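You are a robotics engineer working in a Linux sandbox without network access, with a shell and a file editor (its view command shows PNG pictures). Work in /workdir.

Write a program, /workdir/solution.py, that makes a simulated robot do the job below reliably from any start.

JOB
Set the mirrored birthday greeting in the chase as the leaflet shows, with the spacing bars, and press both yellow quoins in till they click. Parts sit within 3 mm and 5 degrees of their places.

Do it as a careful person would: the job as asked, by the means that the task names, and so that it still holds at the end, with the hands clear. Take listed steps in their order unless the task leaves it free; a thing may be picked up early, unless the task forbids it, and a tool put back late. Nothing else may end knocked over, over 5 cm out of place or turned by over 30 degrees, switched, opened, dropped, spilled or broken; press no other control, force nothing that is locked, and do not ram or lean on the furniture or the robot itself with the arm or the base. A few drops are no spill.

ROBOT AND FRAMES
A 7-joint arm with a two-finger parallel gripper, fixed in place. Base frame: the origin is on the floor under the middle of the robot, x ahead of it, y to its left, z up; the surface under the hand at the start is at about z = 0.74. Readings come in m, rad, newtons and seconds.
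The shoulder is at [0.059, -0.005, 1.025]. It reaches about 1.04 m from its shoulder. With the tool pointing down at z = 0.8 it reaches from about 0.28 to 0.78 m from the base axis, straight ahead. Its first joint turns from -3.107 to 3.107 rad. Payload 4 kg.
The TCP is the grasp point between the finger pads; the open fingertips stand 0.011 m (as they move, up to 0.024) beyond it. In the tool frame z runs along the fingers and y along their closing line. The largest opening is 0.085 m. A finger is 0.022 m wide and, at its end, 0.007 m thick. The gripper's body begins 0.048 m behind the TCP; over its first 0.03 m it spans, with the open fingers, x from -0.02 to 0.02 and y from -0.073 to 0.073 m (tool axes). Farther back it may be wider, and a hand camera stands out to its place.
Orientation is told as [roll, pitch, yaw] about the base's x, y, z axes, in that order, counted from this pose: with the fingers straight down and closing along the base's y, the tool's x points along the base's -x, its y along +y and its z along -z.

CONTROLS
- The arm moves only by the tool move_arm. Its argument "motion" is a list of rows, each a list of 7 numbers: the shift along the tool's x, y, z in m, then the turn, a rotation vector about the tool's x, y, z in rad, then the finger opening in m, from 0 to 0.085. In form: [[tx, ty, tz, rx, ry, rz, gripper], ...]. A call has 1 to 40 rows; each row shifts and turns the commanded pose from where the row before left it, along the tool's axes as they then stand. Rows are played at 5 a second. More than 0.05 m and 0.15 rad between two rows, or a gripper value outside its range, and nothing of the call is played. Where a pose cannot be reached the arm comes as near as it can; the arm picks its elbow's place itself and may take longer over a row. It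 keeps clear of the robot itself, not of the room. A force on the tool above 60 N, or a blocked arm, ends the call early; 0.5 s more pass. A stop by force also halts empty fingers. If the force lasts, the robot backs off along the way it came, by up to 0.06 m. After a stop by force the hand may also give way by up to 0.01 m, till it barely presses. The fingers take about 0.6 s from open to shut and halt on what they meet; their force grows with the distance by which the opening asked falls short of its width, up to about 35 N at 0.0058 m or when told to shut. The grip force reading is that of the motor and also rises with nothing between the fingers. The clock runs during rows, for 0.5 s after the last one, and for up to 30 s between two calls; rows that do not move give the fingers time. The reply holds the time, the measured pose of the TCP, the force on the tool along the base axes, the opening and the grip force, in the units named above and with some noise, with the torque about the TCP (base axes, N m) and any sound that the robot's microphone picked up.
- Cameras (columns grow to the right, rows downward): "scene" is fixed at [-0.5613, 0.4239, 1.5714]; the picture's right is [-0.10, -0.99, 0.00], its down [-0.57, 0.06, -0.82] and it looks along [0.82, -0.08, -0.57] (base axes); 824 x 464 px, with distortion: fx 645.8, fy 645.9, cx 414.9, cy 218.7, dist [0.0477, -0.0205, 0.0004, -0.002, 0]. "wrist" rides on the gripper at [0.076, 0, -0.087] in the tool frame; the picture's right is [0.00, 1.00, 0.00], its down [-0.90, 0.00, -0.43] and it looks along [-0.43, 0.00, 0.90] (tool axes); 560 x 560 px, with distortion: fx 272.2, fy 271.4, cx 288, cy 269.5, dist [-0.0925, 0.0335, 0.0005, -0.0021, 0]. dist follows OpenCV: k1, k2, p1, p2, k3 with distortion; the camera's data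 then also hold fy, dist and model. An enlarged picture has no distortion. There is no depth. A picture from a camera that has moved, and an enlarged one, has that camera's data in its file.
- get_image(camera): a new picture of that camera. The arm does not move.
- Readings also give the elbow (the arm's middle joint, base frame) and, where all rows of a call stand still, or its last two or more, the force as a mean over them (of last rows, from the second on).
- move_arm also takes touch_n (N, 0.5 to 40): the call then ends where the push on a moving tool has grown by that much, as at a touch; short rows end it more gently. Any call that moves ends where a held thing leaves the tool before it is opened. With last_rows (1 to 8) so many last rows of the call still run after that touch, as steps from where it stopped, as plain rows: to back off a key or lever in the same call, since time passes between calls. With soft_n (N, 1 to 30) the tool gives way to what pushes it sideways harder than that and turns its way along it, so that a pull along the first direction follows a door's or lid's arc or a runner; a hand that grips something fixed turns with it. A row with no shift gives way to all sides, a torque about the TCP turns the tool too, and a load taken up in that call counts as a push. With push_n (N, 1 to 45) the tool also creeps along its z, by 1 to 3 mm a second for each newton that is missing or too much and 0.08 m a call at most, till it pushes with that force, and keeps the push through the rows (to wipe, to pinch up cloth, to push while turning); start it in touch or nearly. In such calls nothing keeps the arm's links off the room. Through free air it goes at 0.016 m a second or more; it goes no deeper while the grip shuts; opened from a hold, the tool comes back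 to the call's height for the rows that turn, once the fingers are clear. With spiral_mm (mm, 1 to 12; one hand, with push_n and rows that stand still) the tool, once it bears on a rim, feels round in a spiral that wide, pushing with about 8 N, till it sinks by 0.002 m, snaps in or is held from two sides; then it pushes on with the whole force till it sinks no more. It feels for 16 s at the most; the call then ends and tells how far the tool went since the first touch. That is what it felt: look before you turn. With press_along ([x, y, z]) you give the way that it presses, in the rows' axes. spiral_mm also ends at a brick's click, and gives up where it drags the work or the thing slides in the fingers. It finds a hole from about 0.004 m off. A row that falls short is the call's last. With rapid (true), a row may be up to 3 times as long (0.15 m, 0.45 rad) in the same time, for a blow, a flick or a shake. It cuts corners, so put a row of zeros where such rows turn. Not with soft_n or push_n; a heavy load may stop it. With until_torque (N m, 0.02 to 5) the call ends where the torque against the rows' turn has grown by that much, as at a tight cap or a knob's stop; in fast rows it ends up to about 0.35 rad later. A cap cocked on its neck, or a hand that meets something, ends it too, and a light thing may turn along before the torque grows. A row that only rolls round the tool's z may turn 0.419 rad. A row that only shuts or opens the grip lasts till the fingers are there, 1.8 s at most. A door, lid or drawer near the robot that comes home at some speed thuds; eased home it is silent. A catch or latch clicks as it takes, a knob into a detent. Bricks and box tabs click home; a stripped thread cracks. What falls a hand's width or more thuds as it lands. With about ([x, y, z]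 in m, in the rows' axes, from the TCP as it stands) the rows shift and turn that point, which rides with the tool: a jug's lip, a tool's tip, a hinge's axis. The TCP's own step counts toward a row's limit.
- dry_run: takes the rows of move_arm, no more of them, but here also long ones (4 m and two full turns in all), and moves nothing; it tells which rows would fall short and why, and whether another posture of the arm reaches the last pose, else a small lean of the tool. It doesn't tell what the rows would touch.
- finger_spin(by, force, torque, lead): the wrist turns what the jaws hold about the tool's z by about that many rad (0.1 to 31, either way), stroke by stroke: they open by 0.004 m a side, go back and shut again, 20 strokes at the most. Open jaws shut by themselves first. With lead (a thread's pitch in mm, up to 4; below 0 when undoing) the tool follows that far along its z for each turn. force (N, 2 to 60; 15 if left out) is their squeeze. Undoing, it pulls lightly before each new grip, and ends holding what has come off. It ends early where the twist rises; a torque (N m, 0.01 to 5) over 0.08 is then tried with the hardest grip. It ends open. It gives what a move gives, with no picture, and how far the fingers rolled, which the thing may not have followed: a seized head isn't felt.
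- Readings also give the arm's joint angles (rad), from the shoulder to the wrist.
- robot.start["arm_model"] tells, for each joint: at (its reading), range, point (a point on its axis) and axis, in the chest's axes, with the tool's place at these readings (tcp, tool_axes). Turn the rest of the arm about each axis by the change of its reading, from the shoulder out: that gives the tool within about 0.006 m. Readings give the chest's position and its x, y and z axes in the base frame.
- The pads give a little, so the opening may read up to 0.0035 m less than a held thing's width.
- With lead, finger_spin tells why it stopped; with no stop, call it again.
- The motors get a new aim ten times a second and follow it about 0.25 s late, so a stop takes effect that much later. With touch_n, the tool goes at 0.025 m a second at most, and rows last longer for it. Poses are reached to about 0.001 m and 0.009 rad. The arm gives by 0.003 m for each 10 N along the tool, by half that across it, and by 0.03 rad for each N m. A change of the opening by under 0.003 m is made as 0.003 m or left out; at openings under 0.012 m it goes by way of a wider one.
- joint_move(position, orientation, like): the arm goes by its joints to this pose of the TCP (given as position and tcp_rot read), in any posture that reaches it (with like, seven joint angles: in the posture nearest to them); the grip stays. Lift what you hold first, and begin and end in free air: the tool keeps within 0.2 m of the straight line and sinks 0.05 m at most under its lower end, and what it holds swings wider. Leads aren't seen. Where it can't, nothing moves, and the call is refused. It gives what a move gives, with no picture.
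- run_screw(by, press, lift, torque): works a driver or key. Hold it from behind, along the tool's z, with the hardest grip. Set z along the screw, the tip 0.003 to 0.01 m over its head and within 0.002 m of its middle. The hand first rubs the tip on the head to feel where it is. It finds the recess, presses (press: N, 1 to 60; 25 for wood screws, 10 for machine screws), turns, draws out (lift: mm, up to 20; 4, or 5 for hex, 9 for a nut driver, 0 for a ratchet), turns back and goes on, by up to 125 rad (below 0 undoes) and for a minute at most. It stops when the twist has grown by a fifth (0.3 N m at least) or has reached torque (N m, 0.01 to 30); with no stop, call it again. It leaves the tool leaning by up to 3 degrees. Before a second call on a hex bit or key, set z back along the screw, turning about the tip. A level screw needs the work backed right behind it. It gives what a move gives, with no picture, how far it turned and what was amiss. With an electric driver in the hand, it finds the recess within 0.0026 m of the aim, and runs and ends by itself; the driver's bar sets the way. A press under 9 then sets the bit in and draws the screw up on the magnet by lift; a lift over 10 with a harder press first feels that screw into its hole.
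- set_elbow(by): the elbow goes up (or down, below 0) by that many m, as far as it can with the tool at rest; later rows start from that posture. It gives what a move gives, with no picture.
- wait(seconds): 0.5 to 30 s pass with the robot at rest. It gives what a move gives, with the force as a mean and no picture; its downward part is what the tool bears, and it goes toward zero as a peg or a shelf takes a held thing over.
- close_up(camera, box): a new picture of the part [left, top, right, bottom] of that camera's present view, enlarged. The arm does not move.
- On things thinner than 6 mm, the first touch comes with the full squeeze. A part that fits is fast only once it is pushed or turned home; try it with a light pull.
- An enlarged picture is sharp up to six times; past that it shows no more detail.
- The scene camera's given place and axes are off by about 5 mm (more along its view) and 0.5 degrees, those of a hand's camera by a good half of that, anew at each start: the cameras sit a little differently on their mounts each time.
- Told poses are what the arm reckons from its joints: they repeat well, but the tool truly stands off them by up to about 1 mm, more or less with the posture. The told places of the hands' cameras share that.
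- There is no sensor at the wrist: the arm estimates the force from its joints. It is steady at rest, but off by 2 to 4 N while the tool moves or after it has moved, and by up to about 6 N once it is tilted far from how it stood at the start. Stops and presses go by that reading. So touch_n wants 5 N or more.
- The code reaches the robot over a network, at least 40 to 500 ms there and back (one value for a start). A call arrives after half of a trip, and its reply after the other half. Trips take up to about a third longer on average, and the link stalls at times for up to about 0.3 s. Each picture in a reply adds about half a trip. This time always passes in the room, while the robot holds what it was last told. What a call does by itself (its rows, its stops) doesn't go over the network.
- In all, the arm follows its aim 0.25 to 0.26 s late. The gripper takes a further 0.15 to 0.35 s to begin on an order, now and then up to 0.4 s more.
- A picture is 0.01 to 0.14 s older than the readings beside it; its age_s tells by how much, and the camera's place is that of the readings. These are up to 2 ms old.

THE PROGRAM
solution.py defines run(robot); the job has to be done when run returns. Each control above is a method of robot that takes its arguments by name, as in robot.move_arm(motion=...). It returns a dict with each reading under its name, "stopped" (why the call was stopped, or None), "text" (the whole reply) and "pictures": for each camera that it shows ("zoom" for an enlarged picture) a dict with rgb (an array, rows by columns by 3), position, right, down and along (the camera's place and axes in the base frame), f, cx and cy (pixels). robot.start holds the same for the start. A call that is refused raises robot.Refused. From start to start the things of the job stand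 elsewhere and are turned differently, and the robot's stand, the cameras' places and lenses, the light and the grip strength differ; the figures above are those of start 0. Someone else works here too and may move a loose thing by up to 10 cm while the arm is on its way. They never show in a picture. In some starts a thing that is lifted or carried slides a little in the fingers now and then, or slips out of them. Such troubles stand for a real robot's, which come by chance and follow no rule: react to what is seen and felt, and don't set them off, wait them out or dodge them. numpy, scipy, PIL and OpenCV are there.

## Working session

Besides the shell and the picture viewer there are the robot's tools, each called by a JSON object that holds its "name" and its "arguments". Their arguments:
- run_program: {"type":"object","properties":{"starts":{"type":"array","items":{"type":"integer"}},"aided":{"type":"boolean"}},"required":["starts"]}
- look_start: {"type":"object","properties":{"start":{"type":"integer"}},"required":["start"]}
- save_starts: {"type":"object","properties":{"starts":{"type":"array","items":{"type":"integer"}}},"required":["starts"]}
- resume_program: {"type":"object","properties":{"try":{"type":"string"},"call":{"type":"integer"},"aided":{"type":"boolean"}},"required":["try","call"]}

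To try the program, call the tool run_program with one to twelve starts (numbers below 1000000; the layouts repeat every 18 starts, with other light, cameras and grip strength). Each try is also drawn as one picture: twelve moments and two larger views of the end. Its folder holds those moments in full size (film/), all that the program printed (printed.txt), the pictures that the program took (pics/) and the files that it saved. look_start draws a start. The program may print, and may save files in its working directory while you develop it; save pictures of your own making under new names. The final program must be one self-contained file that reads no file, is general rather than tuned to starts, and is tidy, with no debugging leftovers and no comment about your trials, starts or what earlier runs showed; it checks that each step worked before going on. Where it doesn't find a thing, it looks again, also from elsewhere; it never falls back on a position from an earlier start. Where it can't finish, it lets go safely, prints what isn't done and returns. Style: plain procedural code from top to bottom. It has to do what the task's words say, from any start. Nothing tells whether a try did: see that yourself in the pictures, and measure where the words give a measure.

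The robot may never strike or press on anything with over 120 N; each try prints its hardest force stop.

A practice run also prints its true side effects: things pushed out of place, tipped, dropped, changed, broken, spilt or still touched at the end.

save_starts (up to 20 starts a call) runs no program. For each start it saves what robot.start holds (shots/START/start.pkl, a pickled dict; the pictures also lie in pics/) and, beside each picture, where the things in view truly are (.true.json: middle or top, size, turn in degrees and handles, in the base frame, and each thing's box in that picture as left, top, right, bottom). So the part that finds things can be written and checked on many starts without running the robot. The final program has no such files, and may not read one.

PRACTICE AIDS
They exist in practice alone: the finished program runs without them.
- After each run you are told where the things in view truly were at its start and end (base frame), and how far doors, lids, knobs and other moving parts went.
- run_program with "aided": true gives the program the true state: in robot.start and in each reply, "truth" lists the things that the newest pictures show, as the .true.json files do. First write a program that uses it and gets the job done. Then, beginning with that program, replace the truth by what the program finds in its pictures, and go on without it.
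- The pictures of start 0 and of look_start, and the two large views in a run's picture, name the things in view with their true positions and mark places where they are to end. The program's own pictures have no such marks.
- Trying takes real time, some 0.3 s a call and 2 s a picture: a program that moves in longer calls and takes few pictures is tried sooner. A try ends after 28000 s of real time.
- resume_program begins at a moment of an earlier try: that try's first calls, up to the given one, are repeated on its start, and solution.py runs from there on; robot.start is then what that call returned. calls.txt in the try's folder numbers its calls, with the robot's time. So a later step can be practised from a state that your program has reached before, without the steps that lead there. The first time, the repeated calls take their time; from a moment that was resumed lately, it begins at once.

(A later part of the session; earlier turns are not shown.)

View /workdir/runs/035_start20003/film.png

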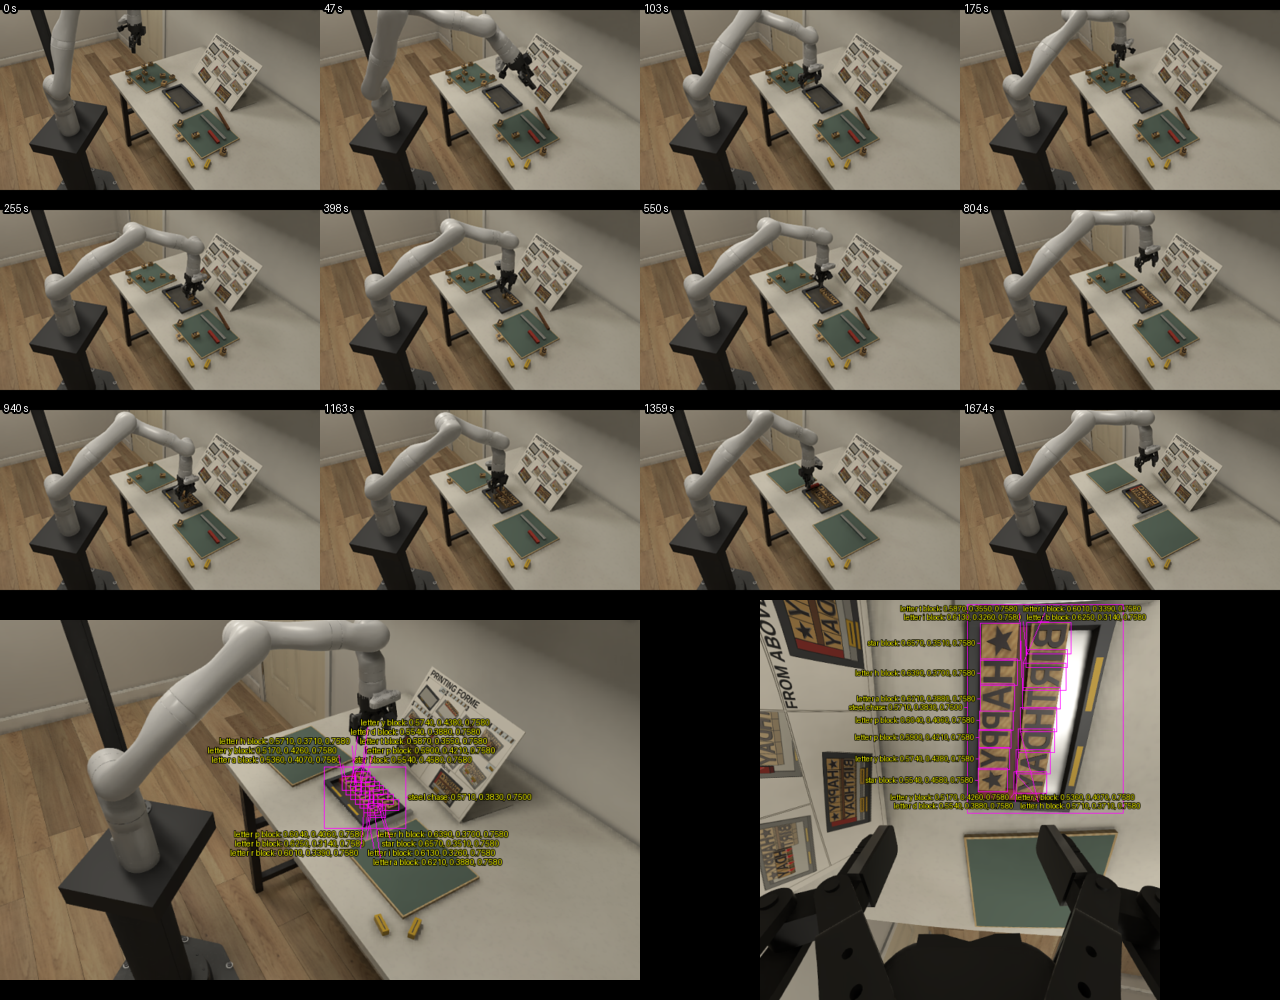

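```bash
cd /workdir/dev; wc -l p*.py; ls /workdir/runs/035_start20003 /workdir/runs/035_start20003/pics | head -30; cat p3_search.py p4_arm.py
```

```text
  279 p0_head.py
  222 p2_vision.py
  281 p3_search.py
  202 p4_arm.py
  129 p5_look.py
  167 p6_things.py
  204 p7_grip.py
  292 p8_set.py
   50 p9_run.py
 1826 total
/workdir/runs/035_start20003:
calls.txt
film
film.png
pics
printed.txt
solution.py

/workdir/runs/035_start20003/pics:
000_scene.json
000_scene.png
000_wrist.json
000_wrist.png
004_zoom.json
004_zoom.png
007_zoom.json
007_zoom.png
009_zoom.json
009_zoom.png
012_zoom.json
012_zoom.png
014_zoom.json
014_zoom.png
017_zoom.json
017_zoom.png
019_zoom.json
019_zoom.png
022_zoom.json
022_zoom.png
026_zoom.json


# ---------------------------------------------------------------- searching pictures for things

CELL = 1.5 * MM
CHASE_FITS, SURE, PLAUSIBLE = 0.75, 0.55, 0.2  # merits of a fit


def colour_map(view, colour, known):
    """How much each pixel has a colour, and which pixels are neither fingers nor one of the known boxes."""
    blur = 0.6 * MM * view["f"] / (view["pose"][1][2] - S["table"])
    image = cv2.GaussianBlur(view["image"], (0, 0), blur)
    if colour == "grey":
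        slopes = np.gradient(np.log(image + 10), axis=(0, 1))
        value = ramp(norm(np.hypot(*slopes)) * blur, 0.008, 0.07)
    else:
        value = ramp(likeness(image, colour), 0.05, 0.7)
    return value, view["mask"] * uncovered(view, known)


def level_grid(middle, count, cell, height):
    ticks = (np.arange(count) - (count - 1) / 2) * cell
    return np.stack([*np.meshgrid(middle[0] + ticks, middle[1] + ticks), np.full((count, count), height)], -1)


def plan_of(views, maps, grid):
    """The mean of the views' colour maps at the points of a grid, where more than one view holds them."""
    total, count = np.zeros((2, *grid.shape[:2]), np.float32)
    for view, (value, unknown) in zip(views, maps):
        pixels = project(view, grid)
        total += sample(value * unknown, pixels) * framed(view, pixels)
        count += framed(view, pixels)
    return total / np.maximum(count, 1) * (count >= min(2, len(views)))


def peaks(answer, least, width):
    return list(zip(*np.nonzero((answer > least) & (answer == cv2.dilate(answer, np.ones((width, width)))))))


def template(kind, R):
    """Weights that answer to the top of a level shape in a plan of its colour (of edges, if it is grey)."""
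    half, drawn = SHAPES[kind]["half"][:2], SHAPES[kind]["drawn"]
    reach = np.ceil(abs(R[:2, :2]) @ half / CELL).astype(int) + 4

    def mask(polygons, width=0):
        canvas = np.zeros(2 * reach[::-1] + 1, np.uint8)
        corners = [np.int32((polygon @ R[:2, :2].T / CELL + reach) * 16) for polygon in polygons]
        if width:
            cv2.polylines(canvas, corners, True, 1, width, shift=4)
        else:
            cv2.fillPoly(canvas, corners, 1, shift=4)
        return np.float32(canvas / canvas.sum())

    def grown(length):
        return [oblong(-1, 1, -1, 1) * (half + length)]

    if SHAPES[kind]["colour"] == "grey":
        return 1.2 * (mask(grown(0) + drawn, 1) - mask(grown(-4 * MM) + grown(5 * MM), 1))
    return mask(grown(-CELL)) - 0.8 * mask(grown(4.5 * MM), 2)


def level_poses(kind, views, maps, middle, span, levels):
    """Rough poses of a bar or the chase in a square, the likeliest first."""
    half, least, found, kept = SHAPES[kind]["half"], 0.1 if SHAPES[kind]["colour"] == "grey" else 0.25, [], []
    grids = [level_grid(middle, int(span / CELL), CELL, level + 2 * half[2]) for level in levels]
    plans = [(grid, plan) for grid in grids for plan in [plan_of(views, maps, grid)] if plan.sum() > 100]
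    for angle in np.arange(0, np.pi, 4.5 * MM / norm(half)) if plans else ():
        weights = template(kind, about_z(angle))
        for grid, plan in plans:
            answer = cv2.filter2D(plan, -1, weights, borderType=cv2.BORDER_CONSTANT)
            found += [(answer[at], angle, grid[at] - half[2] * UP) for at in peaks(answer, least, 15)]
    for _, angle, centre in sorted(found, key=lambda guess: -guess[0]):
        if len(kept) < 5 and not any(norm(centre - other) < 8 * MM and abs(angle - its) < 0.15 for its, other in kept):
            kept.append((angle, centre))
    return [(about_z(angle + spin), centre) for angle, centre in kept for spin in (0, np.pi)[:1 + (kind == "chase")]]


def patches_of(views, maps, middle, span):
    """The middles of patches of a colour that have the size of a block, the strongest first."""
    grid = level_grid(middle, int(span / CELL), CELL, S["table"] + 0.02)
    plan = cv2.morphologyEx(plan_of(views, maps, grid), cv2.MORPH_CLOSE, np.ones((9, 9)))
    broad = cv2.morphologyEx(cv2.GaussianBlur(plan, (0, 0), 4), cv2.MORPH_OPEN, np.ones((37, 37)))
    answer = cv2.GaussianBlur(cv2.morphologyEx(plan - broad, cv2.MORPH_OPEN, np.ones((5, 5))), (0, 0), 4)
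    return [grid[at] for at in sorted(peaks(answer, 0.4, 13), key=lambda at: -answer[at])]


@lru_cache(maxsize=None)
def ways_to_lie(kind):
    """Turns in which a small part may lie, level or leaning; its unmarked spots so turned; their faces and areas."""
    shape, compass = SHAPES[kind], [about_z(step * np.pi / 12) for step in range(24)]
    leans = [LEVEL] + [turn(0.42 * about_z(step * np.pi / 3)[0]) for step in range(6)]
    turns = np.array([lean @ R for lean in leans for R in compass]
                     + [R @ turn(axis * np.pi) for axis in (X / 2, Y / 2, X) for R in compass], np.float32)
    on_same_face = (shape["normals"] @ shape["normals"].T > 0).sum(0)
    area = np.prod(shape["half"]) / (abs(shape["normals"]) @ shape["half"]) / on_same_face
    plain = (shape["normals"][:, 2] < 1) | (sample(shape["stamp"], on_stamp(shape["spots"][None]))[0] < 0.4)
    return turns, turns @ np.float32(shape["spots"][plain].T), np.float32(shape["normals"][plain].T * area[plain])


def small_poses(kinds, views, maps, middle, highest):
    """Rough kinds and poses of a small part near a point: those that explain most of its colour in the views."""
    cell, size, play = 2.5 * MM, 24, 9
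    heights = np.arange(S["table"] + 7 * MM, highest + 0.02, 3.5 * MM)
    gains = dict.fromkeys(kinds, 0)
    for view, (value, unknown) in zip(views, maps):
        ray, gain = np.float32(unit(view["pose"][1] - middle)), (2 * value - 1) * unknown
        plans = np.array([sample(gain, project(view, level_grid(middle, size + play - 1, cell, z))) for z in heights])
        windows = np.lib.stride_tricks.sliding_window_view(plans, (size, size), (1, 2)).reshape(-1, size * size)
        for kind in gains:
            turns, spots, faces = ways_to_lie(kind)
            flattened = spots[:, :2] - spots[:, 2:] * (ray[:2] / ray[2])[:, None]
            at = np.clip(flattened / cell + size / 2, 0, size - 1).astype(int)
            index = (np.arange(len(turns))[:, None] * size + at[:, 1]) * size + at[:, 0]
            shown = np.bincount(index.ravel(), np.maximum(ray @ turns @ faces, 0).ravel(), len(turns) * size * size)
            gains[kind] = gains[kind] + np.float32(shown.reshape(len(turns), -1)) @ windows.T
    centres = np.array([level_grid(middle, play, cell, z) for z in heights]).reshape(-1, 3)
    found = []
    for kind, gain in gains.items():
        turns = ways_to_lie(kind)[0]
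        foot = centres[:, 2] - (abs(turns[:, 2]) @ SHAPES[kind]["half"])[:, None]
        gain = gain * (foot > S["table"] - 3 * MM) * (foot < highest + 3 * MM)
        for group in (turns[:, 2, 2] > 0.95, abs(turns[:, 2, 2] - 0.9) < 0.05, turns[:, 2, 2] < 0.5):
            i, j = np.unravel_index(np.argmax(gain * group[:, None]), gain.shape)
            found.append((gain[i, j], kind, (turn(turn_vector(turns[i])), centres[j])))
    return [guess[1:] for guess in sorted(found, key=lambda guess: -guess[0])[:5]]


def is_upright(kind, R):
    return max(R[2] @ twin[:, 2] for twin in SHAPES[kind]["same"]) > 0.72


def in_view(kind, pose, views):
    """The share of a thing's corners that at least two of the views frame."""
    corners = corners_of(body(kind, pose))
    return (sum(framed(view, project(view, corners)) for view in views) >= min(2, len(views))).mean()


def agreement(kind, pose, views, boxes):
    return match(kind, pose, views, boxes) * ramp(misfit(kind, pose, views, boxes), 0.55, 0.0)


def appraised(kind, pose, views, radii, boxes, held_by=FREE):
    """A thing fitted to the views, with its merit from 0 to 1; lying the right way up is the likelier case."""
    boxes = near(boxes, pose[1], SHAPES[kind]["half"].max() + 0.03)
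    if kind == "silver bar" and held_by is FREE:  # its top alone doesn't tell how it is rolled
        across = unit(np.cross(UP, pose[0][:, 0]))
        pose = np.c_[pose[0][:, 0], across, np.cross(pose[0][:, 0], across)], pose[1]
        held_by = stiffness([0.02, 0.02, 0.02, 1e-3, 1, 1], pose[0])
    pose = fit(kind, pose, views, radii, held_by, boxes)
    merit = agreement(kind, pose, views, boxes)
    merit *= 1.0 if is_upright(kind, pose[0]) else 0.93 if pose[0][2, 2] > -0.7 else 0.85
    merit *= ramp(bottom(body(kind, pose)) - S["table"], -0.012, -0.005) * ramp(in_view(kind, pose, views), 0.2, 0.7)
    return {"kind": kind, "pose": pose, "merit": merit}


def is_sure(thing):
    """A bare or narrow face also fits a part of a larger block, so it has to fit better to convince."""
    plain = thing["kind"] == "I" or not is_upright(thing["kind"], thing["pose"][0])
    return thing["merit"] > SURE + 0.1 * plain


def best_of(things):
    return max(things, key=lambda thing: thing["merit"])


def reconsidered(thing, kinds, views, boxes):
    """The best reading of a box that was found: of all the kinds, and their turns, that would about fill it."""
    (R, centre), shape = thing["pose"], SHAPES[thing["kind"]]
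    close, readings = near(boxes, centre, shape["half"].max() + 0.03), []
    for kind in sorted({thing["kind"], *kinds}):
        for Q in SHAPES[kind]["turns"]:
            change = abs(Q) @ SHAPES[kind]["half"] - shape["half"]
            if SHAPES[kind]["colour"] == shape["colour"] and abs(change).max() < 2.8 * MM:
                readings.append((misfit(kind, (R @ Q, centre), views, close) + 10 * norm(change), kind, R @ Q))
    readings.sort(key=lambda reading: reading[0])
    return best_of([thing] + [appraised(kind, (Q, centre), views, NEAR, boxes) for _, kind, Q in readings[:4]])


def identified(guesses, kinds, views, boxes):
    """The best thing that comes of some rough kinds and poses."""
    things = []
    for kind, pose in guesses:
        things.append(appraised(kind, pose, views, WIDE, boxes))
        if is_sure(things[-1]):
            break
    thing = best_of(things)
    return reconsidered(thing, kinds, views, boxes) if thing["merit"] > 0.1 else thing


def bodies(things):
    return [body(thing["kind"], thing["pose"]) for thing in things]


def overlaps(kind, pose, boxes, depth=3 * MM):
    return bool(boxes) and gaps([body(kind, pose, False)], boxes).min() < -depth


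def search(kinds, views, middle, span, levels, fixtures, known):
    """Things of these kinds in a square, apart from the known ones; fixtures and known things are boxes."""
    found = []
    for colour in ("red", "brown", "yellow", "wood", "grey"):
        wanted, tried = sorted({kind for kind in kinds if SHAPES[kind]["colour"] == colour}), []
        for _ in range(2 if colour in ("wood", "yellow") else 1) if wanted else ():
            maps = [colour_map(view, colour, known + bodies(filter(is_sure, found))) for view in views]
            if "bar" in wanted[0]:
                groups = [[(wanted[0], pose) for pose in level_poses(wanted[0], views, maps, middle, span, levels)]]
            else:
                points = [point for point in patches_of(views, maps, middle, span)
                          if not near(S["tall"], point, 5 * MM) and all(norm(point - other) > 0.01 for other in tried)]
                tried += points
                groups = (small_poses(wanted, views, maps, point, max(levels)) for point in points)
            for guesses in filter(None, groups):
                found.append(identified(guesses, wanted, views, fixtures + known + bodies(filter(is_sure, found))))
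    return found


def without_clashes(things, boxes):
    """The plausible things, the best first, but for those that would stand inside a better one or a box."""
    kept = []
    for thing in sorted(things, key=lambda thing: -thing["merit"]):
        if thing["merit"] > PLAUSIBLE and not overlaps(thing["kind"], thing["pose"], boxes + bodies(kept), 4 * MM):
            kept.append(thing)
    return kept


def near(boxes, point, distance):
    return [box for box in boxes if norm(np.maximum(abs((point - box[1]) @ box[0]) - box[2], 0)) < distance]


def find_mats(views, middle, span):
    cell = span / 400
    grid = level_grid(middle, 400, cell, S["table"] + MAT)
    plan = plan_of(views, [colour_map(view, "green", []) for view in views], grid)
    green = cv2.morphologyEx(np.uint8(plan > 0.55), cv2.MORPH_OPEN, np.ones((3, 3)))
    green = cv2.morphologyEx(green, cv2.MORPH_CLOSE, np.ones((int(0.045 / cell),) * 2))
    contours, mats = cv2.findContours(green, cv2.RETR_EXTERNAL, cv2.CHAIN_APPROX_SIMPLE)[0], []
    for contour in sorted(contours, key=cv2.contourArea, reverse=True):
        centre, size, angle = cv2.minAreaRect(contour)
        if cv2.contourArea(contour) * cell ** 2 > 0.008 and max(size) * cell < 0.33:
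            mats.append((about_z(np.radians(angle)), grid[0, 0] + [*np.multiply(centre, cell), -MAT / 2],
                         np.array([*np.multiply(size, cell / 2) + 4 * MM, MAT / 2])))
    return mats[:2]


def raised_points(views):
    """Features that two views share, where they stand well above the table."""
    sift, features, points = cv2.SIFT_create(contrastThreshold=0.015), [], []
    for view in views:
        keys, codes = sift.detectAndCompute(np.uint8(view["image"].mean(-1)), view["mask"])
        rays = np.c_[(cv2.KeyPoint_convert(keys) - view["centre"]) / view["f"], np.ones(len(keys))]
        features.append((view["pose"][1], unit(rays @ view["pose"][0].T), codes))
    for (a, rays_a, codes_a), (b, rays_b, codes_b) in combinations(features, 2):
        for best, second in cv2.BFMatcher().knnMatch(codes_a, codes_b, k=2):
            u, v = rays_a[best.queryIdx], rays_b[best.trainIdx]
            lengths = np.linalg.lstsq(np.c_[u, -v], b - a, rcond=None)[0]
            p, q = a + lengths[0] * u, b + lengths[1] * v
            if best.distance < 0.8 * second.distance and norm(p - q) < 4 * MM and 0.04 < p[2] - S["table"] < 0.3:
                points.append(p)
    return np.array(points).reshape(-1, 3)


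def find_leaflet(views):
    """A list of one box round the leaflet and its stand, from the plane of its print; empty if there is none."""
    points, dice = raised_points(views), np.random.default_rng(0)
    if len(points) < 12:
        return []
    trios = points[dice.integers(len(points), size=(400, 3))]
    normals = unit(np.cross(trios[:, 1] - trios[:, 0], trios[:, 2] - trios[:, 0]))
    close = (abs(points @ normals.T - (trios[:, 0] * normals).sum(-1)) < 4 * MM) & (norm(normals[:, :2]) > 0.6)
    points = points[close[:, np.argmax(close.sum(0))]]
    points = points[norm(points - np.median(points, axis=0)) < 0.35]
    if len(points) < 12 or np.std(points[:, 2]) < 5 * MM:
        return []
    normal = np.linalg.svd(points - points.mean(0), full_matrices=False)[2][2]
    normal *= np.sign(normal[2])
    across = unit(np.cross(UP, normal))
    pose = np.c_[across, np.cross(normal, across), normal], points.mean(0)
    low, high = np.percentile((points - pose[1]) @ across, [1, 99])
    foot = (S["table"] - pose[1][2]) / pose[0][2, 1]
    spare = max(0.03, (0.47 - high + low) / 2)
    return [box_between(pose, [low - spare, foot, -0.15], [high + spare, foot + 0.33, 5 * MM])]


# ---------------------------------------------------------------- moving the arm

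SHOULDER = np.array([0.06, 0.0, 1.025])
UPPER_ARM, FOREARM, HAND = 0.4208, 0.3143, 0.3095
CLEAR = 0.05  # the hand and its load travel this far over the table


def call(control, **arguments):
    """Runs a control of the arm and takes in its readings.  False if it was refused or stopped."""
    try:
        reply = S["reply"] = getattr(S["robot"], control)(**arguments)
    except S["robot"].Refused as reason:
        print(f"The robot refused {control}: {reason}")
        S["aim"] = S["tool"]
        return False
    S["tool"] = S["aim"] = tool_pose(reply)
    heard = str(reply.get("heard"))  # a quoin snaps as it locks, and pops if it comes free again
    S["locked"] = max(S["locked"] + heard.count("snap") - heard.count("pop"), 0)
    if S["held"] and reply["width"] < S["held"]["width"] - 6 * MM:
        lose_load()
    return not reply["stopped"]


def lose_load():
    """Notes that the load has left the fingers, and where it is likely to lie now."""
    kind, (R, centre) = S["held"]["kind"], joined(S["tool"], S["held"]["pose"])
    print(f"The {name_of(kind)} slipped out of the fingers.")
    S["things"].append({"kind": kind, "pose": (R, centre * [1, 1, 0] + (S["table"] + 0.017) * UP), "merit": SURE})
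    S["held"] = None


def tool_pose(reply):
    return Rotation.from_euler("xyz", reply["tcp_rot"]).as_matrix() @ DOWN, np.array(reply["position"], float)


def tool_axes(heading, lean=(0, 0, 0)):
    return turn(lean) @ about_z(heading) @ DOWN


def heading_of(R):
    q = Rotation.from_matrix(R @ DOWN).as_quat()
    return wrap(2 * np.arctan2(q[2], q[3]))


def lean_of(R):
    return turn_vector(R @ DOWN @ about_z(-heading_of(R)))


def outward(point):
    return unit((point - SHOULDER) * [1, 1, 0])


def bearing(point):
    return np.arctan2(*outward(point)[1::-1])


def wrist_turn(pose, slack=0.0):
    """The angle of the last joint at a pose of the tool, with the elbow up; None if the pose is out of reach."""
    wrist = pose[1] - HAND * pose[0][:, 2] - SHOULDER
    distance, toward = norm(wrist), unit(wrist)
    if distance > 0.727 - slack or norm(wrist[:2]) < 0.22 + slack or distance < 0.3 + slack:
        return None
    along = (UPPER_ARM ** 2 - FOREARM ** 2 + distance ** 2) / (2 * distance)
    forearm = unit(wrist - along * toward - np.sqrt(UPPER_ARM ** 2 - along ** 2) * unit(UP - toward[2] * toward))
    hinge = np.cross(forearm, pose[0][:, 2])
    if not -0.33 + 5 * slack < forearm @ pose[0][:, 2] < 0.96 - 2 * slack or hinge @ np.cross(UP, toward) < 0:
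        return None
    return np.arctan2(hinge @ pose[0][:, 0], -hinge @ pose[0][:, 1])


def awkwardness(pose):
    """A cost that grows as the last joint nears its stop; None if the pose is out of reach."""
    angle = wrist_turn(pose, 0.008)
    return None if angle is None else 0.03 * abs(angle) + 0.4 * ramp(abs(angle), 2.6, 3.1)


def line(start, end, step=0.033, angle=0.14, laps=0):
    """Poses at most a row apart, after the start and up to the end; laps adds full turns about the vertical."""
    heading, leans = heading_of(start[0]), (lean_of(start[0]), lean_of(end[0]))
    swing = wrap(heading_of(end[0]) - heading) + 2 * np.pi * laps
    count = np.ceil(max(1, norm(end[1] - start[1]) / step, (abs(swing) + norm(leans[1] - leans[0])) / angle))
    return [(tool_axes(heading + t * swing, leans[0] + t * (leans[1] - leans[0])), start[1] + t * (end[1] - start[1]))
            for t in np.arange(1, count + 1) / count]


def play(poses, rest=0, **options):
    """Runs the tool through poses.  False if it was stopped, fell short or lost its load."""
    poses, held = list(poses) + [poses[-1]] * rest, S["held"]
    for first in range(0, len(poses), 40):
        batch = poses[first:first + 40]
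        rows = [[*map(float, (q - p) @ R), *map(float, turn_vector(R.T @ Q)), float(S["opening"])]
                for (R, p), (Q, q) in zip([S["aim"]] + batch, batch)]
        if not call("move_arm", motion=rows, **options) or S["held"] is not held or not is_at(batch[-1], 0.01, 0.05):
            return False
        (R, p), (Q, q) = batch[-1], S["tool"]  # rows start from the pose last asked for; the reading only tempers that
        trust = 0.3 + 0.7 * ramp(norm(q - p), 1.5 * MM, 3 * MM)
        S["aim"] = turn(trust * turn_vector(Q @ R.T)) @ R, p + trust * (q - p)
    return True


def is_at(pose, distance, angle):
    return norm(S["tool"][1] - pose[1]) < distance and norm(turn_vector(S["tool"][0].T @ pose[0])) < angle


def move(pose, step=0.033, **options):
    return play(line(S["tool"], pose, step), **options)


def set_fingers(opening):
    S["opening"] = np.clip(opening, 0, OPEN)
    play([S["aim"]], rest=2)
    return S["reply"]["width"]


def clearance(pose, opening, boxes):
    """The least room between the hand and some boxes; its body is given more than its fingers."""
    return (gaps(hand_boxes(pose, opening), boxes).min(1) - 4 * MM * (np.arange(12) > 7)).min()


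def moving_boxes(pose):
    held = S["held"]
    if held:
        return hand_boxes(pose, held["width"]) + [body(held["kind"], joined(pose, held["pose"]))]
    return hand_boxes(pose, S["opening"])


def lifted(pose):
    """The pose, raised till the hand and its load pass over everything that lies on the table."""
    lowest = min(centre[2] - abs(R[2]) @ half for R, centre, half in moving_boxes(pose))
    return shifted(pose, max(0.0, S["table"] + CLEAR - lowest) * UP)


def is_passable(pose, slack=0.0):
    return wrist_turn(pose, slack) is not None and (
        not S["tall"] or gaps(moving_boxes(pose), S["tall"]).min() > 4 * MM + slack)


def best_line(start, end, last_joint):
    """The line between two poses that keeps the last joint best within its range, and that joint's final angle."""
    options = []
    for laps in (0, -1, 1):
        poses = line(start, end, laps=laps)
        angles = [wrist_turn(pose) for pose in poses]
        track = np.unwrap([last_joint] + [angle for angle in angles if angle is not None])
        options.append((max(abs(track[-1]) - 3.05, 0) + 0.05 * abs(track[-1] - track[0]), poses, track[-1]))
    return min(options, key=lambda option: option[0])[1:]


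def route(goal):
    """Poses that lead up from the tool, across to the goal past the leaflet, and down to it; None if there are none."""
    start, end = lifted(S["tool"]), lifted(goal)
    for pull in (0.0, 0.06, 0.14, 0.24):
        corners = [shifted(pose, -pull * outward(pose[1]) * ramp(norm((pose[1] - SHOULDER)[:2]), 0.25, 0.5))
                   for pose in (start, end)]
        if pull == 0.24:
            corners = [(tool_axes(heading_of(R)), SHOULDER + 0.45 * outward(p) + 0.05 * UP) for R, p in (start, end)]
        across, last_joint = [start], S["reply"]["joint angles"][6]
        for corner in corners * bool(pull) + [end]:
            poses, last_joint = best_line(across[-1], corner, last_joint)
            across += [lifted(pose) for pose in poses]
        if all(is_passable(pose) for pose in across[1:-1]):
            return line(S["tool"], start, 0.015) + across + line(end, goal, 0.02)
    return None


def travel(goal, rest=0):
    poses, held = route(goal), S["held"]
    if poses is None or not play(poses, rest):
        return False
    _, shoulder, swivel, *_ = S["reply"]["joint angles"]
    if abs(np.sin(swivel) * np.sin(shoulder)) > 0.25:
        call("set_elbow", by=0.3)
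    return S["held"] is held


def rise():
    """Draws the hand up between the planes of its pads, till it is clear of the things on the table."""
    return move(shifted(S["tool"], (lifted(S["tool"])[1] - S["tool"][1])[2] * way_up(S["tool"])), 0.008)


def way_up(pose):
    """The steepest direction along the pads, of a length that gains one unit of height."""
    way = UP - pose[0][2, 1] * pose[0][:, 1]
    return way / way[2]


def reach_down(pose, opening):
    """Brings the empty fingers to a pose from above.  False, with the hand drawn back, if they meet something."""
    S["opening"] = opening
    above = shifted(pose, (S["table"] + 0.036 - min(map(bottom, finger_boxes(pose, opening)))) * way_up(pose))
    if above[1][2] < pose[1][2] + 0.012:
        above = shifted(pose, 0.012 * way_up(pose))
    if not travel(above):
        return False
    if abs(S["reply"]["width"] - opening) > MM:
        set_fingers(opening)
    if move(pose, 3 * MM, touch_n=7):
        return True
    rise()
    return False
```

```bash
cd /workdir/dev; cat p5_look.py p6_things.py p9_run.py; ls /workdir/runs/035_start20003/film
```

```text
# ---------------------------------------------------------------- looking round

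def snap(points):
    """An enlarged picture from the hand's camera that frames the points."""
    lens = S["lens"]
    local = (np.array(points) - S["tool"][1]) @ S["tool"][0] - CAMERA_AT
    matrix = np.array([[lens["f"], 0, lens["cx"]], [0, lens["f"], lens["cy"]], [0, 0, 1]])
    pixels = cv2.projectPoints(local @ CAMERA_AXES, np.zeros(3), np.zeros(3), matrix, lens.get("dist"))[0][:, 0]
    size = min(lens["rgb"].shape[:2])
    pixels = np.clip(pixels, 0, size)
    half = max(size / 12, np.ptp(pixels, axis=0).max() / 2)
    middle = np.clip((pixels.min(0) + pixels.max(0)) / 2, half, size - half)
    reply = S["robot"].close_up(camera="wrist", box=[int(round(edge)) for edge in (*middle - half, *middle + half)])
    opening = (S["held"] or S["reply"])["width"]
    return view_of(reply["pictures"]["zoom"], finger_boxes(S["tool"], opening))


def viewpoint(target, distance, heading, side, ahead=0.12, lean=0.0):
    """A pose of the tool whose camera has the target in view, from one side; it leans as far as reach asks for."""
    axis = np.cross(outward(target), UP)
    for more in sorted(np.arange(-0.5, 0.85, 0.1), key=abs):
        for flip in (1, -1):
            R = tool_axes(heading + np.pi * (flip < 0), (lean + more) * axis)
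            pose = R, target - R @ (distance * np.array([-ahead, flip * side, 1]) + CAMERA_AT)
            if is_passable(pose, 0.01) and lifted(pose)[1][2] < pose[1][2] + 0.01:
                return lifted(pose)
    return None


def look(target, span, distance, stations):
    """Pictures of a square round the target, one from each station: the heading and offsets of a viewpoint."""
    views, S["opening"] = [], OPEN
    for station in stations:
        pose = viewpoint(target, distance, *station)
        if pose and travel(pose, rest=2):
            views.append(snap([target + sign * axis * span / 2 for axis in pose[0].T[:2] for sign in (-1, 1)]))
    return views


def pair(heading, side):
    return [(heading, -side), (heading, side)]


def sweep(angles, reach, lean):
    """Wide pictures of the table at some bearings from the robot."""
    views = []
    for angle in angles:
        target = SHOULDER * X + reach * about_z(angle)[:, 0] + S["table"] * UP
        views += look(target, 1.2, 0.48, [(angle + np.pi, 0.0, 0.0, lean)])
    return views


def overview(reach):
    """Finds the mats and the leaflet.  Gives the pictures of the table, or none if they show no mat."""
    views = sweep(np.linspace(-1.0, 1.45, 8), reach, 0.4)
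    if not views:
        return []
    S["white"] = np.median([table_tint(view) for view in views], axis=0)
    mats = find_mats(views, 0.4 * X + 0.1 * Y, 1.9)
    if not mats:
        return []
    S["mats"] = mats
    beyond = sweep(bearing(between_mats()) + np.linspace(0.45, -0.45, 4), 0.88, 0.8)
    S["tall"] = find_leaflet(views + beyond) or S["tall"]
    return views


def between_mats():
    return np.mean([mat[1] for mat in S["mats"]], axis=0)


def beside(pose):
    """A pose of the chase and others beside it, since a fit can take one edge of a wall for the other."""
    return [shifted(pose, pose[0] @ shift) for shift in level_shifts(0.007, 0.014)]


def find_chase(views, middle, span):
    """Rough poses that the chase may have in a square, the likeliest first."""
    maps = [colour_map(view, "grey", []) for view in views]
    poses = [fit("chase", pose, views, (8, 6, *WIDE), LYING)
             for pose in level_poses("chase", views, maps, middle, span, [S["table"]])]
    merits = np.array([agreement("chase", pose, views, []) for pose in poses])
    return [poses[index] for index in np.argsort(-merits) if merits[index] > max(0.04, 0.4 * merits.max())]


def feel_level(point, heading):
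    """The height of a surface that was seen at a point: as the fingers feel it, if they find it about there."""
    touching = tool_axes(heading), point + fingertip(0.03) * UP
    if not reach_down(shifted(touching, 4 * MM * UP), 0.03):
        return point[2]
    met = not move(shifted(touching, -6 * MM * UP), MM, touch_n=6)
    felt = S["tool"][1][2] - fingertip(S["reply"]["width"])
    rise()
    return felt if met and abs(felt - point[2]) < 2 * MM else point[2]


def gauge(rough):
    """Measures the empty chase, sets the camera's mounting right by it, and takes the height of the table by touch."""
    middle, base = rough[1], bearing(rough[1])
    views = look(middle, 0.28, 0.27, pair(base - 1.2, 0.4) + [(base + np.pi, 0.0, 0.12, 0.5)] + pair(base + 1.2, 0.4))
    if len(views) < 3:
        return False
    for start, spin in product(beside(rough), (0, np.pi)):
        S["chase"] = calibrate((start[0] @ about_z(spin), start[1]), NO_SHIFT, views, ROUGH, UPRIGHT)
        if match("chase", S["chase"], views) > CHASE_FITS:
            break
    else:
        return False
    heading = work_heading()
    for spin in (np.pi, 0):
        views += look(S["chase"][1], 0.26, 0.17, pair(heading + spin, 0.3))
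    seen = calibrate(S["chase"], S["mount"], views, NEAR, UPRIGHT)
    S["table"] = feel_level(seen[1] + (FLOOR - WALL / 2) * UP, heading) - FLOOR
    S["chase"] = calibrate(laid_flat("chase", seen, S["table"]), S["mount"], views, NEAR, LYING)
    S["mats"] = [(R, centre * [1, 1, 0] + (S["table"] + MAT / 2) * UP, half) for R, centre, half in S["mats"]]
    return match("chase", S["chase"], views) > CHASE_FITS


def work_heading():
    """The heading of the tool along the rows that suits the arm and keeps the camera off the leaflet."""
    R, centre = S["chase"]
    options = []
    for heading in np.arctan2(R[1, 0], R[0, 0]) + np.array([0, np.pi]):
        poses = [(tool_axes(heading), centre + R @ [*corner, 0.025]) for corner in oblong(-0.09, 0.09, -0.05, 0.05)]
        costs = [awkwardness(pose) if is_passable(pose, 0.008) else 2 for pose in poses]
        options.append((sum(costs), heading))
    return min(options)[1]


# ---------------------------------------------------------------- keeping track of the parts

def fixtures():
    return chase_boxes(S["chase"]) + S["mats"]


def obstacles(point, distance, apart=None):
    """The table and the boxes of all else near a point, apart from one thing."""
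    table = LEVEL, (S["table"] - 0.1) * UP, np.array([2, 2, 0.1])
    others = bodies(thing for thing in S["things"] if thing is not apart)
    return [table] + near(fixtures() + S["tall"] + others, point, distance)


def in_chase(pose):
    return joined(inverse(S["chase"]), pose)


def is_over_chase(point):
    return all(abs((point - S["chase"][1]) @ S["chase"][0])[:2] < SHAPES["chase"]["half"][:2])


def follow_chase(pose):
    """Takes a new pose of the chase; what lies in it goes along."""
    change = joined(pose, inverse(S["chase"]))
    for thing in S["things"]:
        if is_over_chase(thing["pose"][1]):
            thing["pose"] = joined(change, thing["pose"])
    S["chase"] = pose


def laid_flat(kind, pose, level):
    R, centre = pose
    upward = np.argmax(abs(R[2]))
    return (turn_between(R[:, upward] * np.sign(R[2, upward]), UP) @ R,
            centre * [1, 1, 0] + (level + SHAPES[kind]["half"][upward]) * UP)


def refitted(thing, kinds, views, span):
    """A thing as new views show it.  In the chase it most likely lies flat on the floor."""
    kind, pose = thing["kind"], thing["pose"]
    boxes = fixtures() + bodies(other for other in S["things"] if other is not thing)
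    hemmed_in = all(near(boxes, pose[1] + side * 0.012 * pose[0][:, 1], MM) for side in (-1, 1))
    if kind == "brown bar" and hemmed_in and misfit(kind, pose, views, boxes) < 0.35:
        return thing  # deep between the rows its colour shows, but hardly its edges
    free = appraised(kind, pose, views, WIDE, boxes)
    if is_over_chase(pose[1]):
        starts = [laid_flat(kind, start, S["table"] + FLOOR) for start in (pose, free["pose"])]
        flat = best_of(appraised(kind, start, views, NEAR, boxes, LYING) for start in starts)
        if flat["merit"] > max(free["merit"] - 0.08, 0.4):
            return dict(flat, merit=flat["merit"] + 0.2)
        clearest = best_of(appraised(kind, starts[0], [view], NEAR, boxes, LYING) for view in views)
        if clearest["merit"] > max(free["merit"] + 0.15, 0.6):
            return clearest  # glare on the floor spoils the other views
    elif span > 1.5 * thing.get("span", span) and free["merit"] > 0.3 and norm(free["pose"][1] - pose[1]) < 5 * MM:
        return thing  # it hasn't moved, and was seen better before
    return dict(reconsidered(free, kinds, views, boxes) if free["merit"] > 0.1 else free, span=span)


def revise(views, middle, span):
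    """Brings the list of things up to date with some views of a square."""
    kinds = [kind for kind, holder in zip(KIT, holders()) if is_over_chase(middle) or not holder]
    kept, again = [], []
    for thing in S["things"]:
        centre = thing["pose"][1]
        seen = (len(views) > 1 and in_view(thing["kind"], thing["pose"], views) > 0.7
                and abs(centre - middle)[:2].max() < span / 2 and is_over_chase(centre) <= is_over_chase(middle))
        (again if seen else kept).append(refitted(thing, kinds, views, span) if seen else thing)
    if len(views) > 1:
        sure = list(filter(is_sure, again))
        kept = [thing for thing in kept if not overlaps(thing["kind"], thing["pose"], bodies(sure), 4 * MM)]
        known = kept + sure
        kinds = [kind for kind in kinds if "bar" not in kind
                 or not any(thing["kind"] == kind and thing["merit"] > 0.4 for thing in known)]
        levels = [FLOOR, FLOOR + 0.023] if is_over_chase(middle) else [0, MAT]
        again += search(kinds, views, middle, span, S["table"] + np.array(levels), fixtures(), bodies(known))
    S["things"] = kept + without_clashes(again, fixtures() + S["tall"] + bodies(kept))


def scan(middle, span):
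    base = bearing(middle)
    stations = pair(base - np.pi / 2, 0.3) * int(span > 0.4) + pair(base + np.pi, 0.3)[::-1]
    revise(look(middle, span, 0.9 * span, stations), middle, span)


def examine(lead):
    """Looks closely at where a thing should be, from more sides while its face is in doubt.  Gives what lies there."""
    (R, centre), shape = lead["pose"], SHAPES[lead["kind"]]
    along = R[:, int(lead["kind"] == "red bar")]
    heading = bearing(centre) + np.pi + wrap(2 * (np.arctan2(along[1], along[0]) - bearing(centre))) / 2
    span, views = 0.1 + 2 * shape["half"].max(), []
    for stations in (pair(heading, 0.42), pair(heading + np.pi / 2, 0.7), pair(heading, 0.8)):
        views += look(centre, span, 0.1 + 0.62 * span, stations)
        revise(views, centre, span)
        there = [thing for thing in S["things"]
                 if SHAPES[thing["kind"]]["colour"] == shape["colour"] and norm(thing["pose"][1] - centre) < span / 5]
        if not there:
            scan(centre, span + 0.2)
            return None
        thing = min(there, key=lambda thing: norm(thing["pose"][1] - centre))
        facing = [unit(view["pose"][1] - centre) @ thing["pose"][0][:, 2] for view in views]
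        if len(views) > 1 and is_sure(thing) and (max(facing) > 0.45 or "bar" in thing["kind"]):
            return thing
    return thing if len(views) > 1 and thing["merit"] > 0.35 else None


def search_areas():
    """Squares that cover the table round the mats and the chase: wide ones first, then closer ones."""
    middles, close = [mat[1] for mat in S["mats"]] + [S["chase"][1]], []
    for shift in level_shifts(0.18):
        close += [middle + shift for middle in middles if not near(S["tall"], middle + shift, MM)
                  and all(norm(middle + shift - other) > 0.12 for other in close)]
    return [(middle, 0.56) for middle in middles[:-1]] + [(middle, 0.3) for middle in close]


def may_be(thing, kind):
    """Whether a thing is of a kind, or is a block that has to be turned up to be read."""
    unread = thing["kind"] in TYPE and turns_left(thing["kind"], thing["pose"][0]) > 0
    return thing["kind"] == kind or kind in TYPE and unread


def promise(thing, kind):
    """How much a thing is worth a close look for a kind: first those taken for it, then the blocks most in doubt."""
    if thing["kind"] == kind:
        return 1 + thing["merit"]
    in_doubt = may_be(thing, kind) or kind in TYPE and thing["kind"] in TYPE and thing["merit"] < 0.68
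    return 1 - abs(thing["merit"] - 0.48) if in_doubt and thing["merit"] > 0.33 else 0


def find(kind):
    """A loose part that may be of this kind, just seen from close by; None if there is none on the table."""
    examined = []
    for area in [None] + search_areas():
        if area:
            scan(*area)
        for _ in KIT:
            leads = [thing for thing in loose_things()
                     if promise(thing, kind) and all(norm(thing["pose"][1] - point) > 8 * MM for point in examined)]
            if not leads:
                break
            lead = max(leads, key=lambda thing: promise(thing, kind))
            examined.append(lead["pose"][1])
            thing = examine(lead)
            if thing and may_be(thing, kind):
                return thing
    return None


def inspect_chase():
    """Measures the chase and what lies in it.  False if the chase isn't to be found."""
    for _ in range(3):
        middle, boxes = S["chase"][1], bodies(S["things"])
        views = look(middle, 0.27, 0.25, pair(work_heading(), 0.3))
        fits = (fit("chase", start, views, WIDE, LYING, boxes) for start in beside(S["chase"]))
        pose = len(views) > 1 and next((pose for pose in fits if match("chase", pose, views, boxes) > CHASE_FITS), None)
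        if pose:
            follow_chase(pose)
            before, count = list(S["things"]), sum(map(bool, holders()))
            revise(views, pose[1], 0.27)
            if sum(map(bool, holders())) < count:
                S["things"] = before
                revise(views + look(pose[1], 0.27, 0.25, pair(work_heading() + np.pi, 0.3)), pose[1], 0.27)
            return True
        for pose in find_chase(look(middle, 0.5, 0.45, pair(bearing(middle) + np.pi, 0.3)), middle, 0.5)[:1]:
            follow_chase(pose)
    return False


# ---------------------------------------------------------------- the job

def get_ready():
    """Brings the elbow up, and finds the chase, the mats, the leaflet and the parts."""
    first, elbow_up = SHOULDER + 0.42 * about_z(-1.0)[:, 0] + 0.1 * UP, [-1.0, 0.2, 0, 1.5, 0, 1.4, 0]
    call("joint_move", position=first.tolist(), orientation=[0.0, 0.0, np.pi - 1.0], like=elbow_up)
    for reach, span in ((0.62, 0.55), (0.52, 0.8), (0.7, 1.1)):
        S["mount"], S["tall"] = NO_SHIFT, []
        views = overview(reach)
        if views and any(gauge(rough) for rough in find_chase(views, between_mats(), span)[:4]):
            for mat in S["mats"]:
                scan(mat[1], 0.56)
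            return inspect_chase()
    return False


def next_step():
    """Works on the first place that needs it, and looks at the outcome.  False when there is no more to do."""
    if unfinished() and S["draws"] < 4 and not is_handy(S["chase"]) and draw_chase():
        S["draws"] += 1
        return inspect_chase()
    for slot, thing in unfinished():
        if slot["steps"] > 14:
            return False
        if not thing and not fill(slot):
            slot["steps"] += 4
            overview(0.62)
        if thing and not push_home(thing, slot):
            if not needs_press(slot):
                continue
            press(thing, slot)
        slot["steps"] += 1
        return inspect_chase()
    return False


def run(robot):
    S.update(robot=robot, reply=robot.start, tool=tool_pose(robot.start), aim=tool_pose(robot.start),
             lens=robot.start["pictures"]["wrist"], opening=OPEN, held=None, table=0.74, tall=[], things=[],
             slots=forme(), missed=[], locked=0, topples=0, draws=0)
    if not get_ready():
        print("Not done: the chase and the mats were not found, so nothing is set.")
        return
    while next_step():
        pass
    rise()
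    left = ", ".join(name_of(slot["kind"]) for slot, _ in unfinished())
    print(f"Not done: {left}." if left else "The forme is set and both quoins have clicked.")
00_0s.png
01_47s.png
02_103s.png
03_175s.png
04_255s.png
05_398s.png
06_550s.png
07_804s.png
08_940s.png
09_1163s.png
10_1359s.png
11_1674s.png
```

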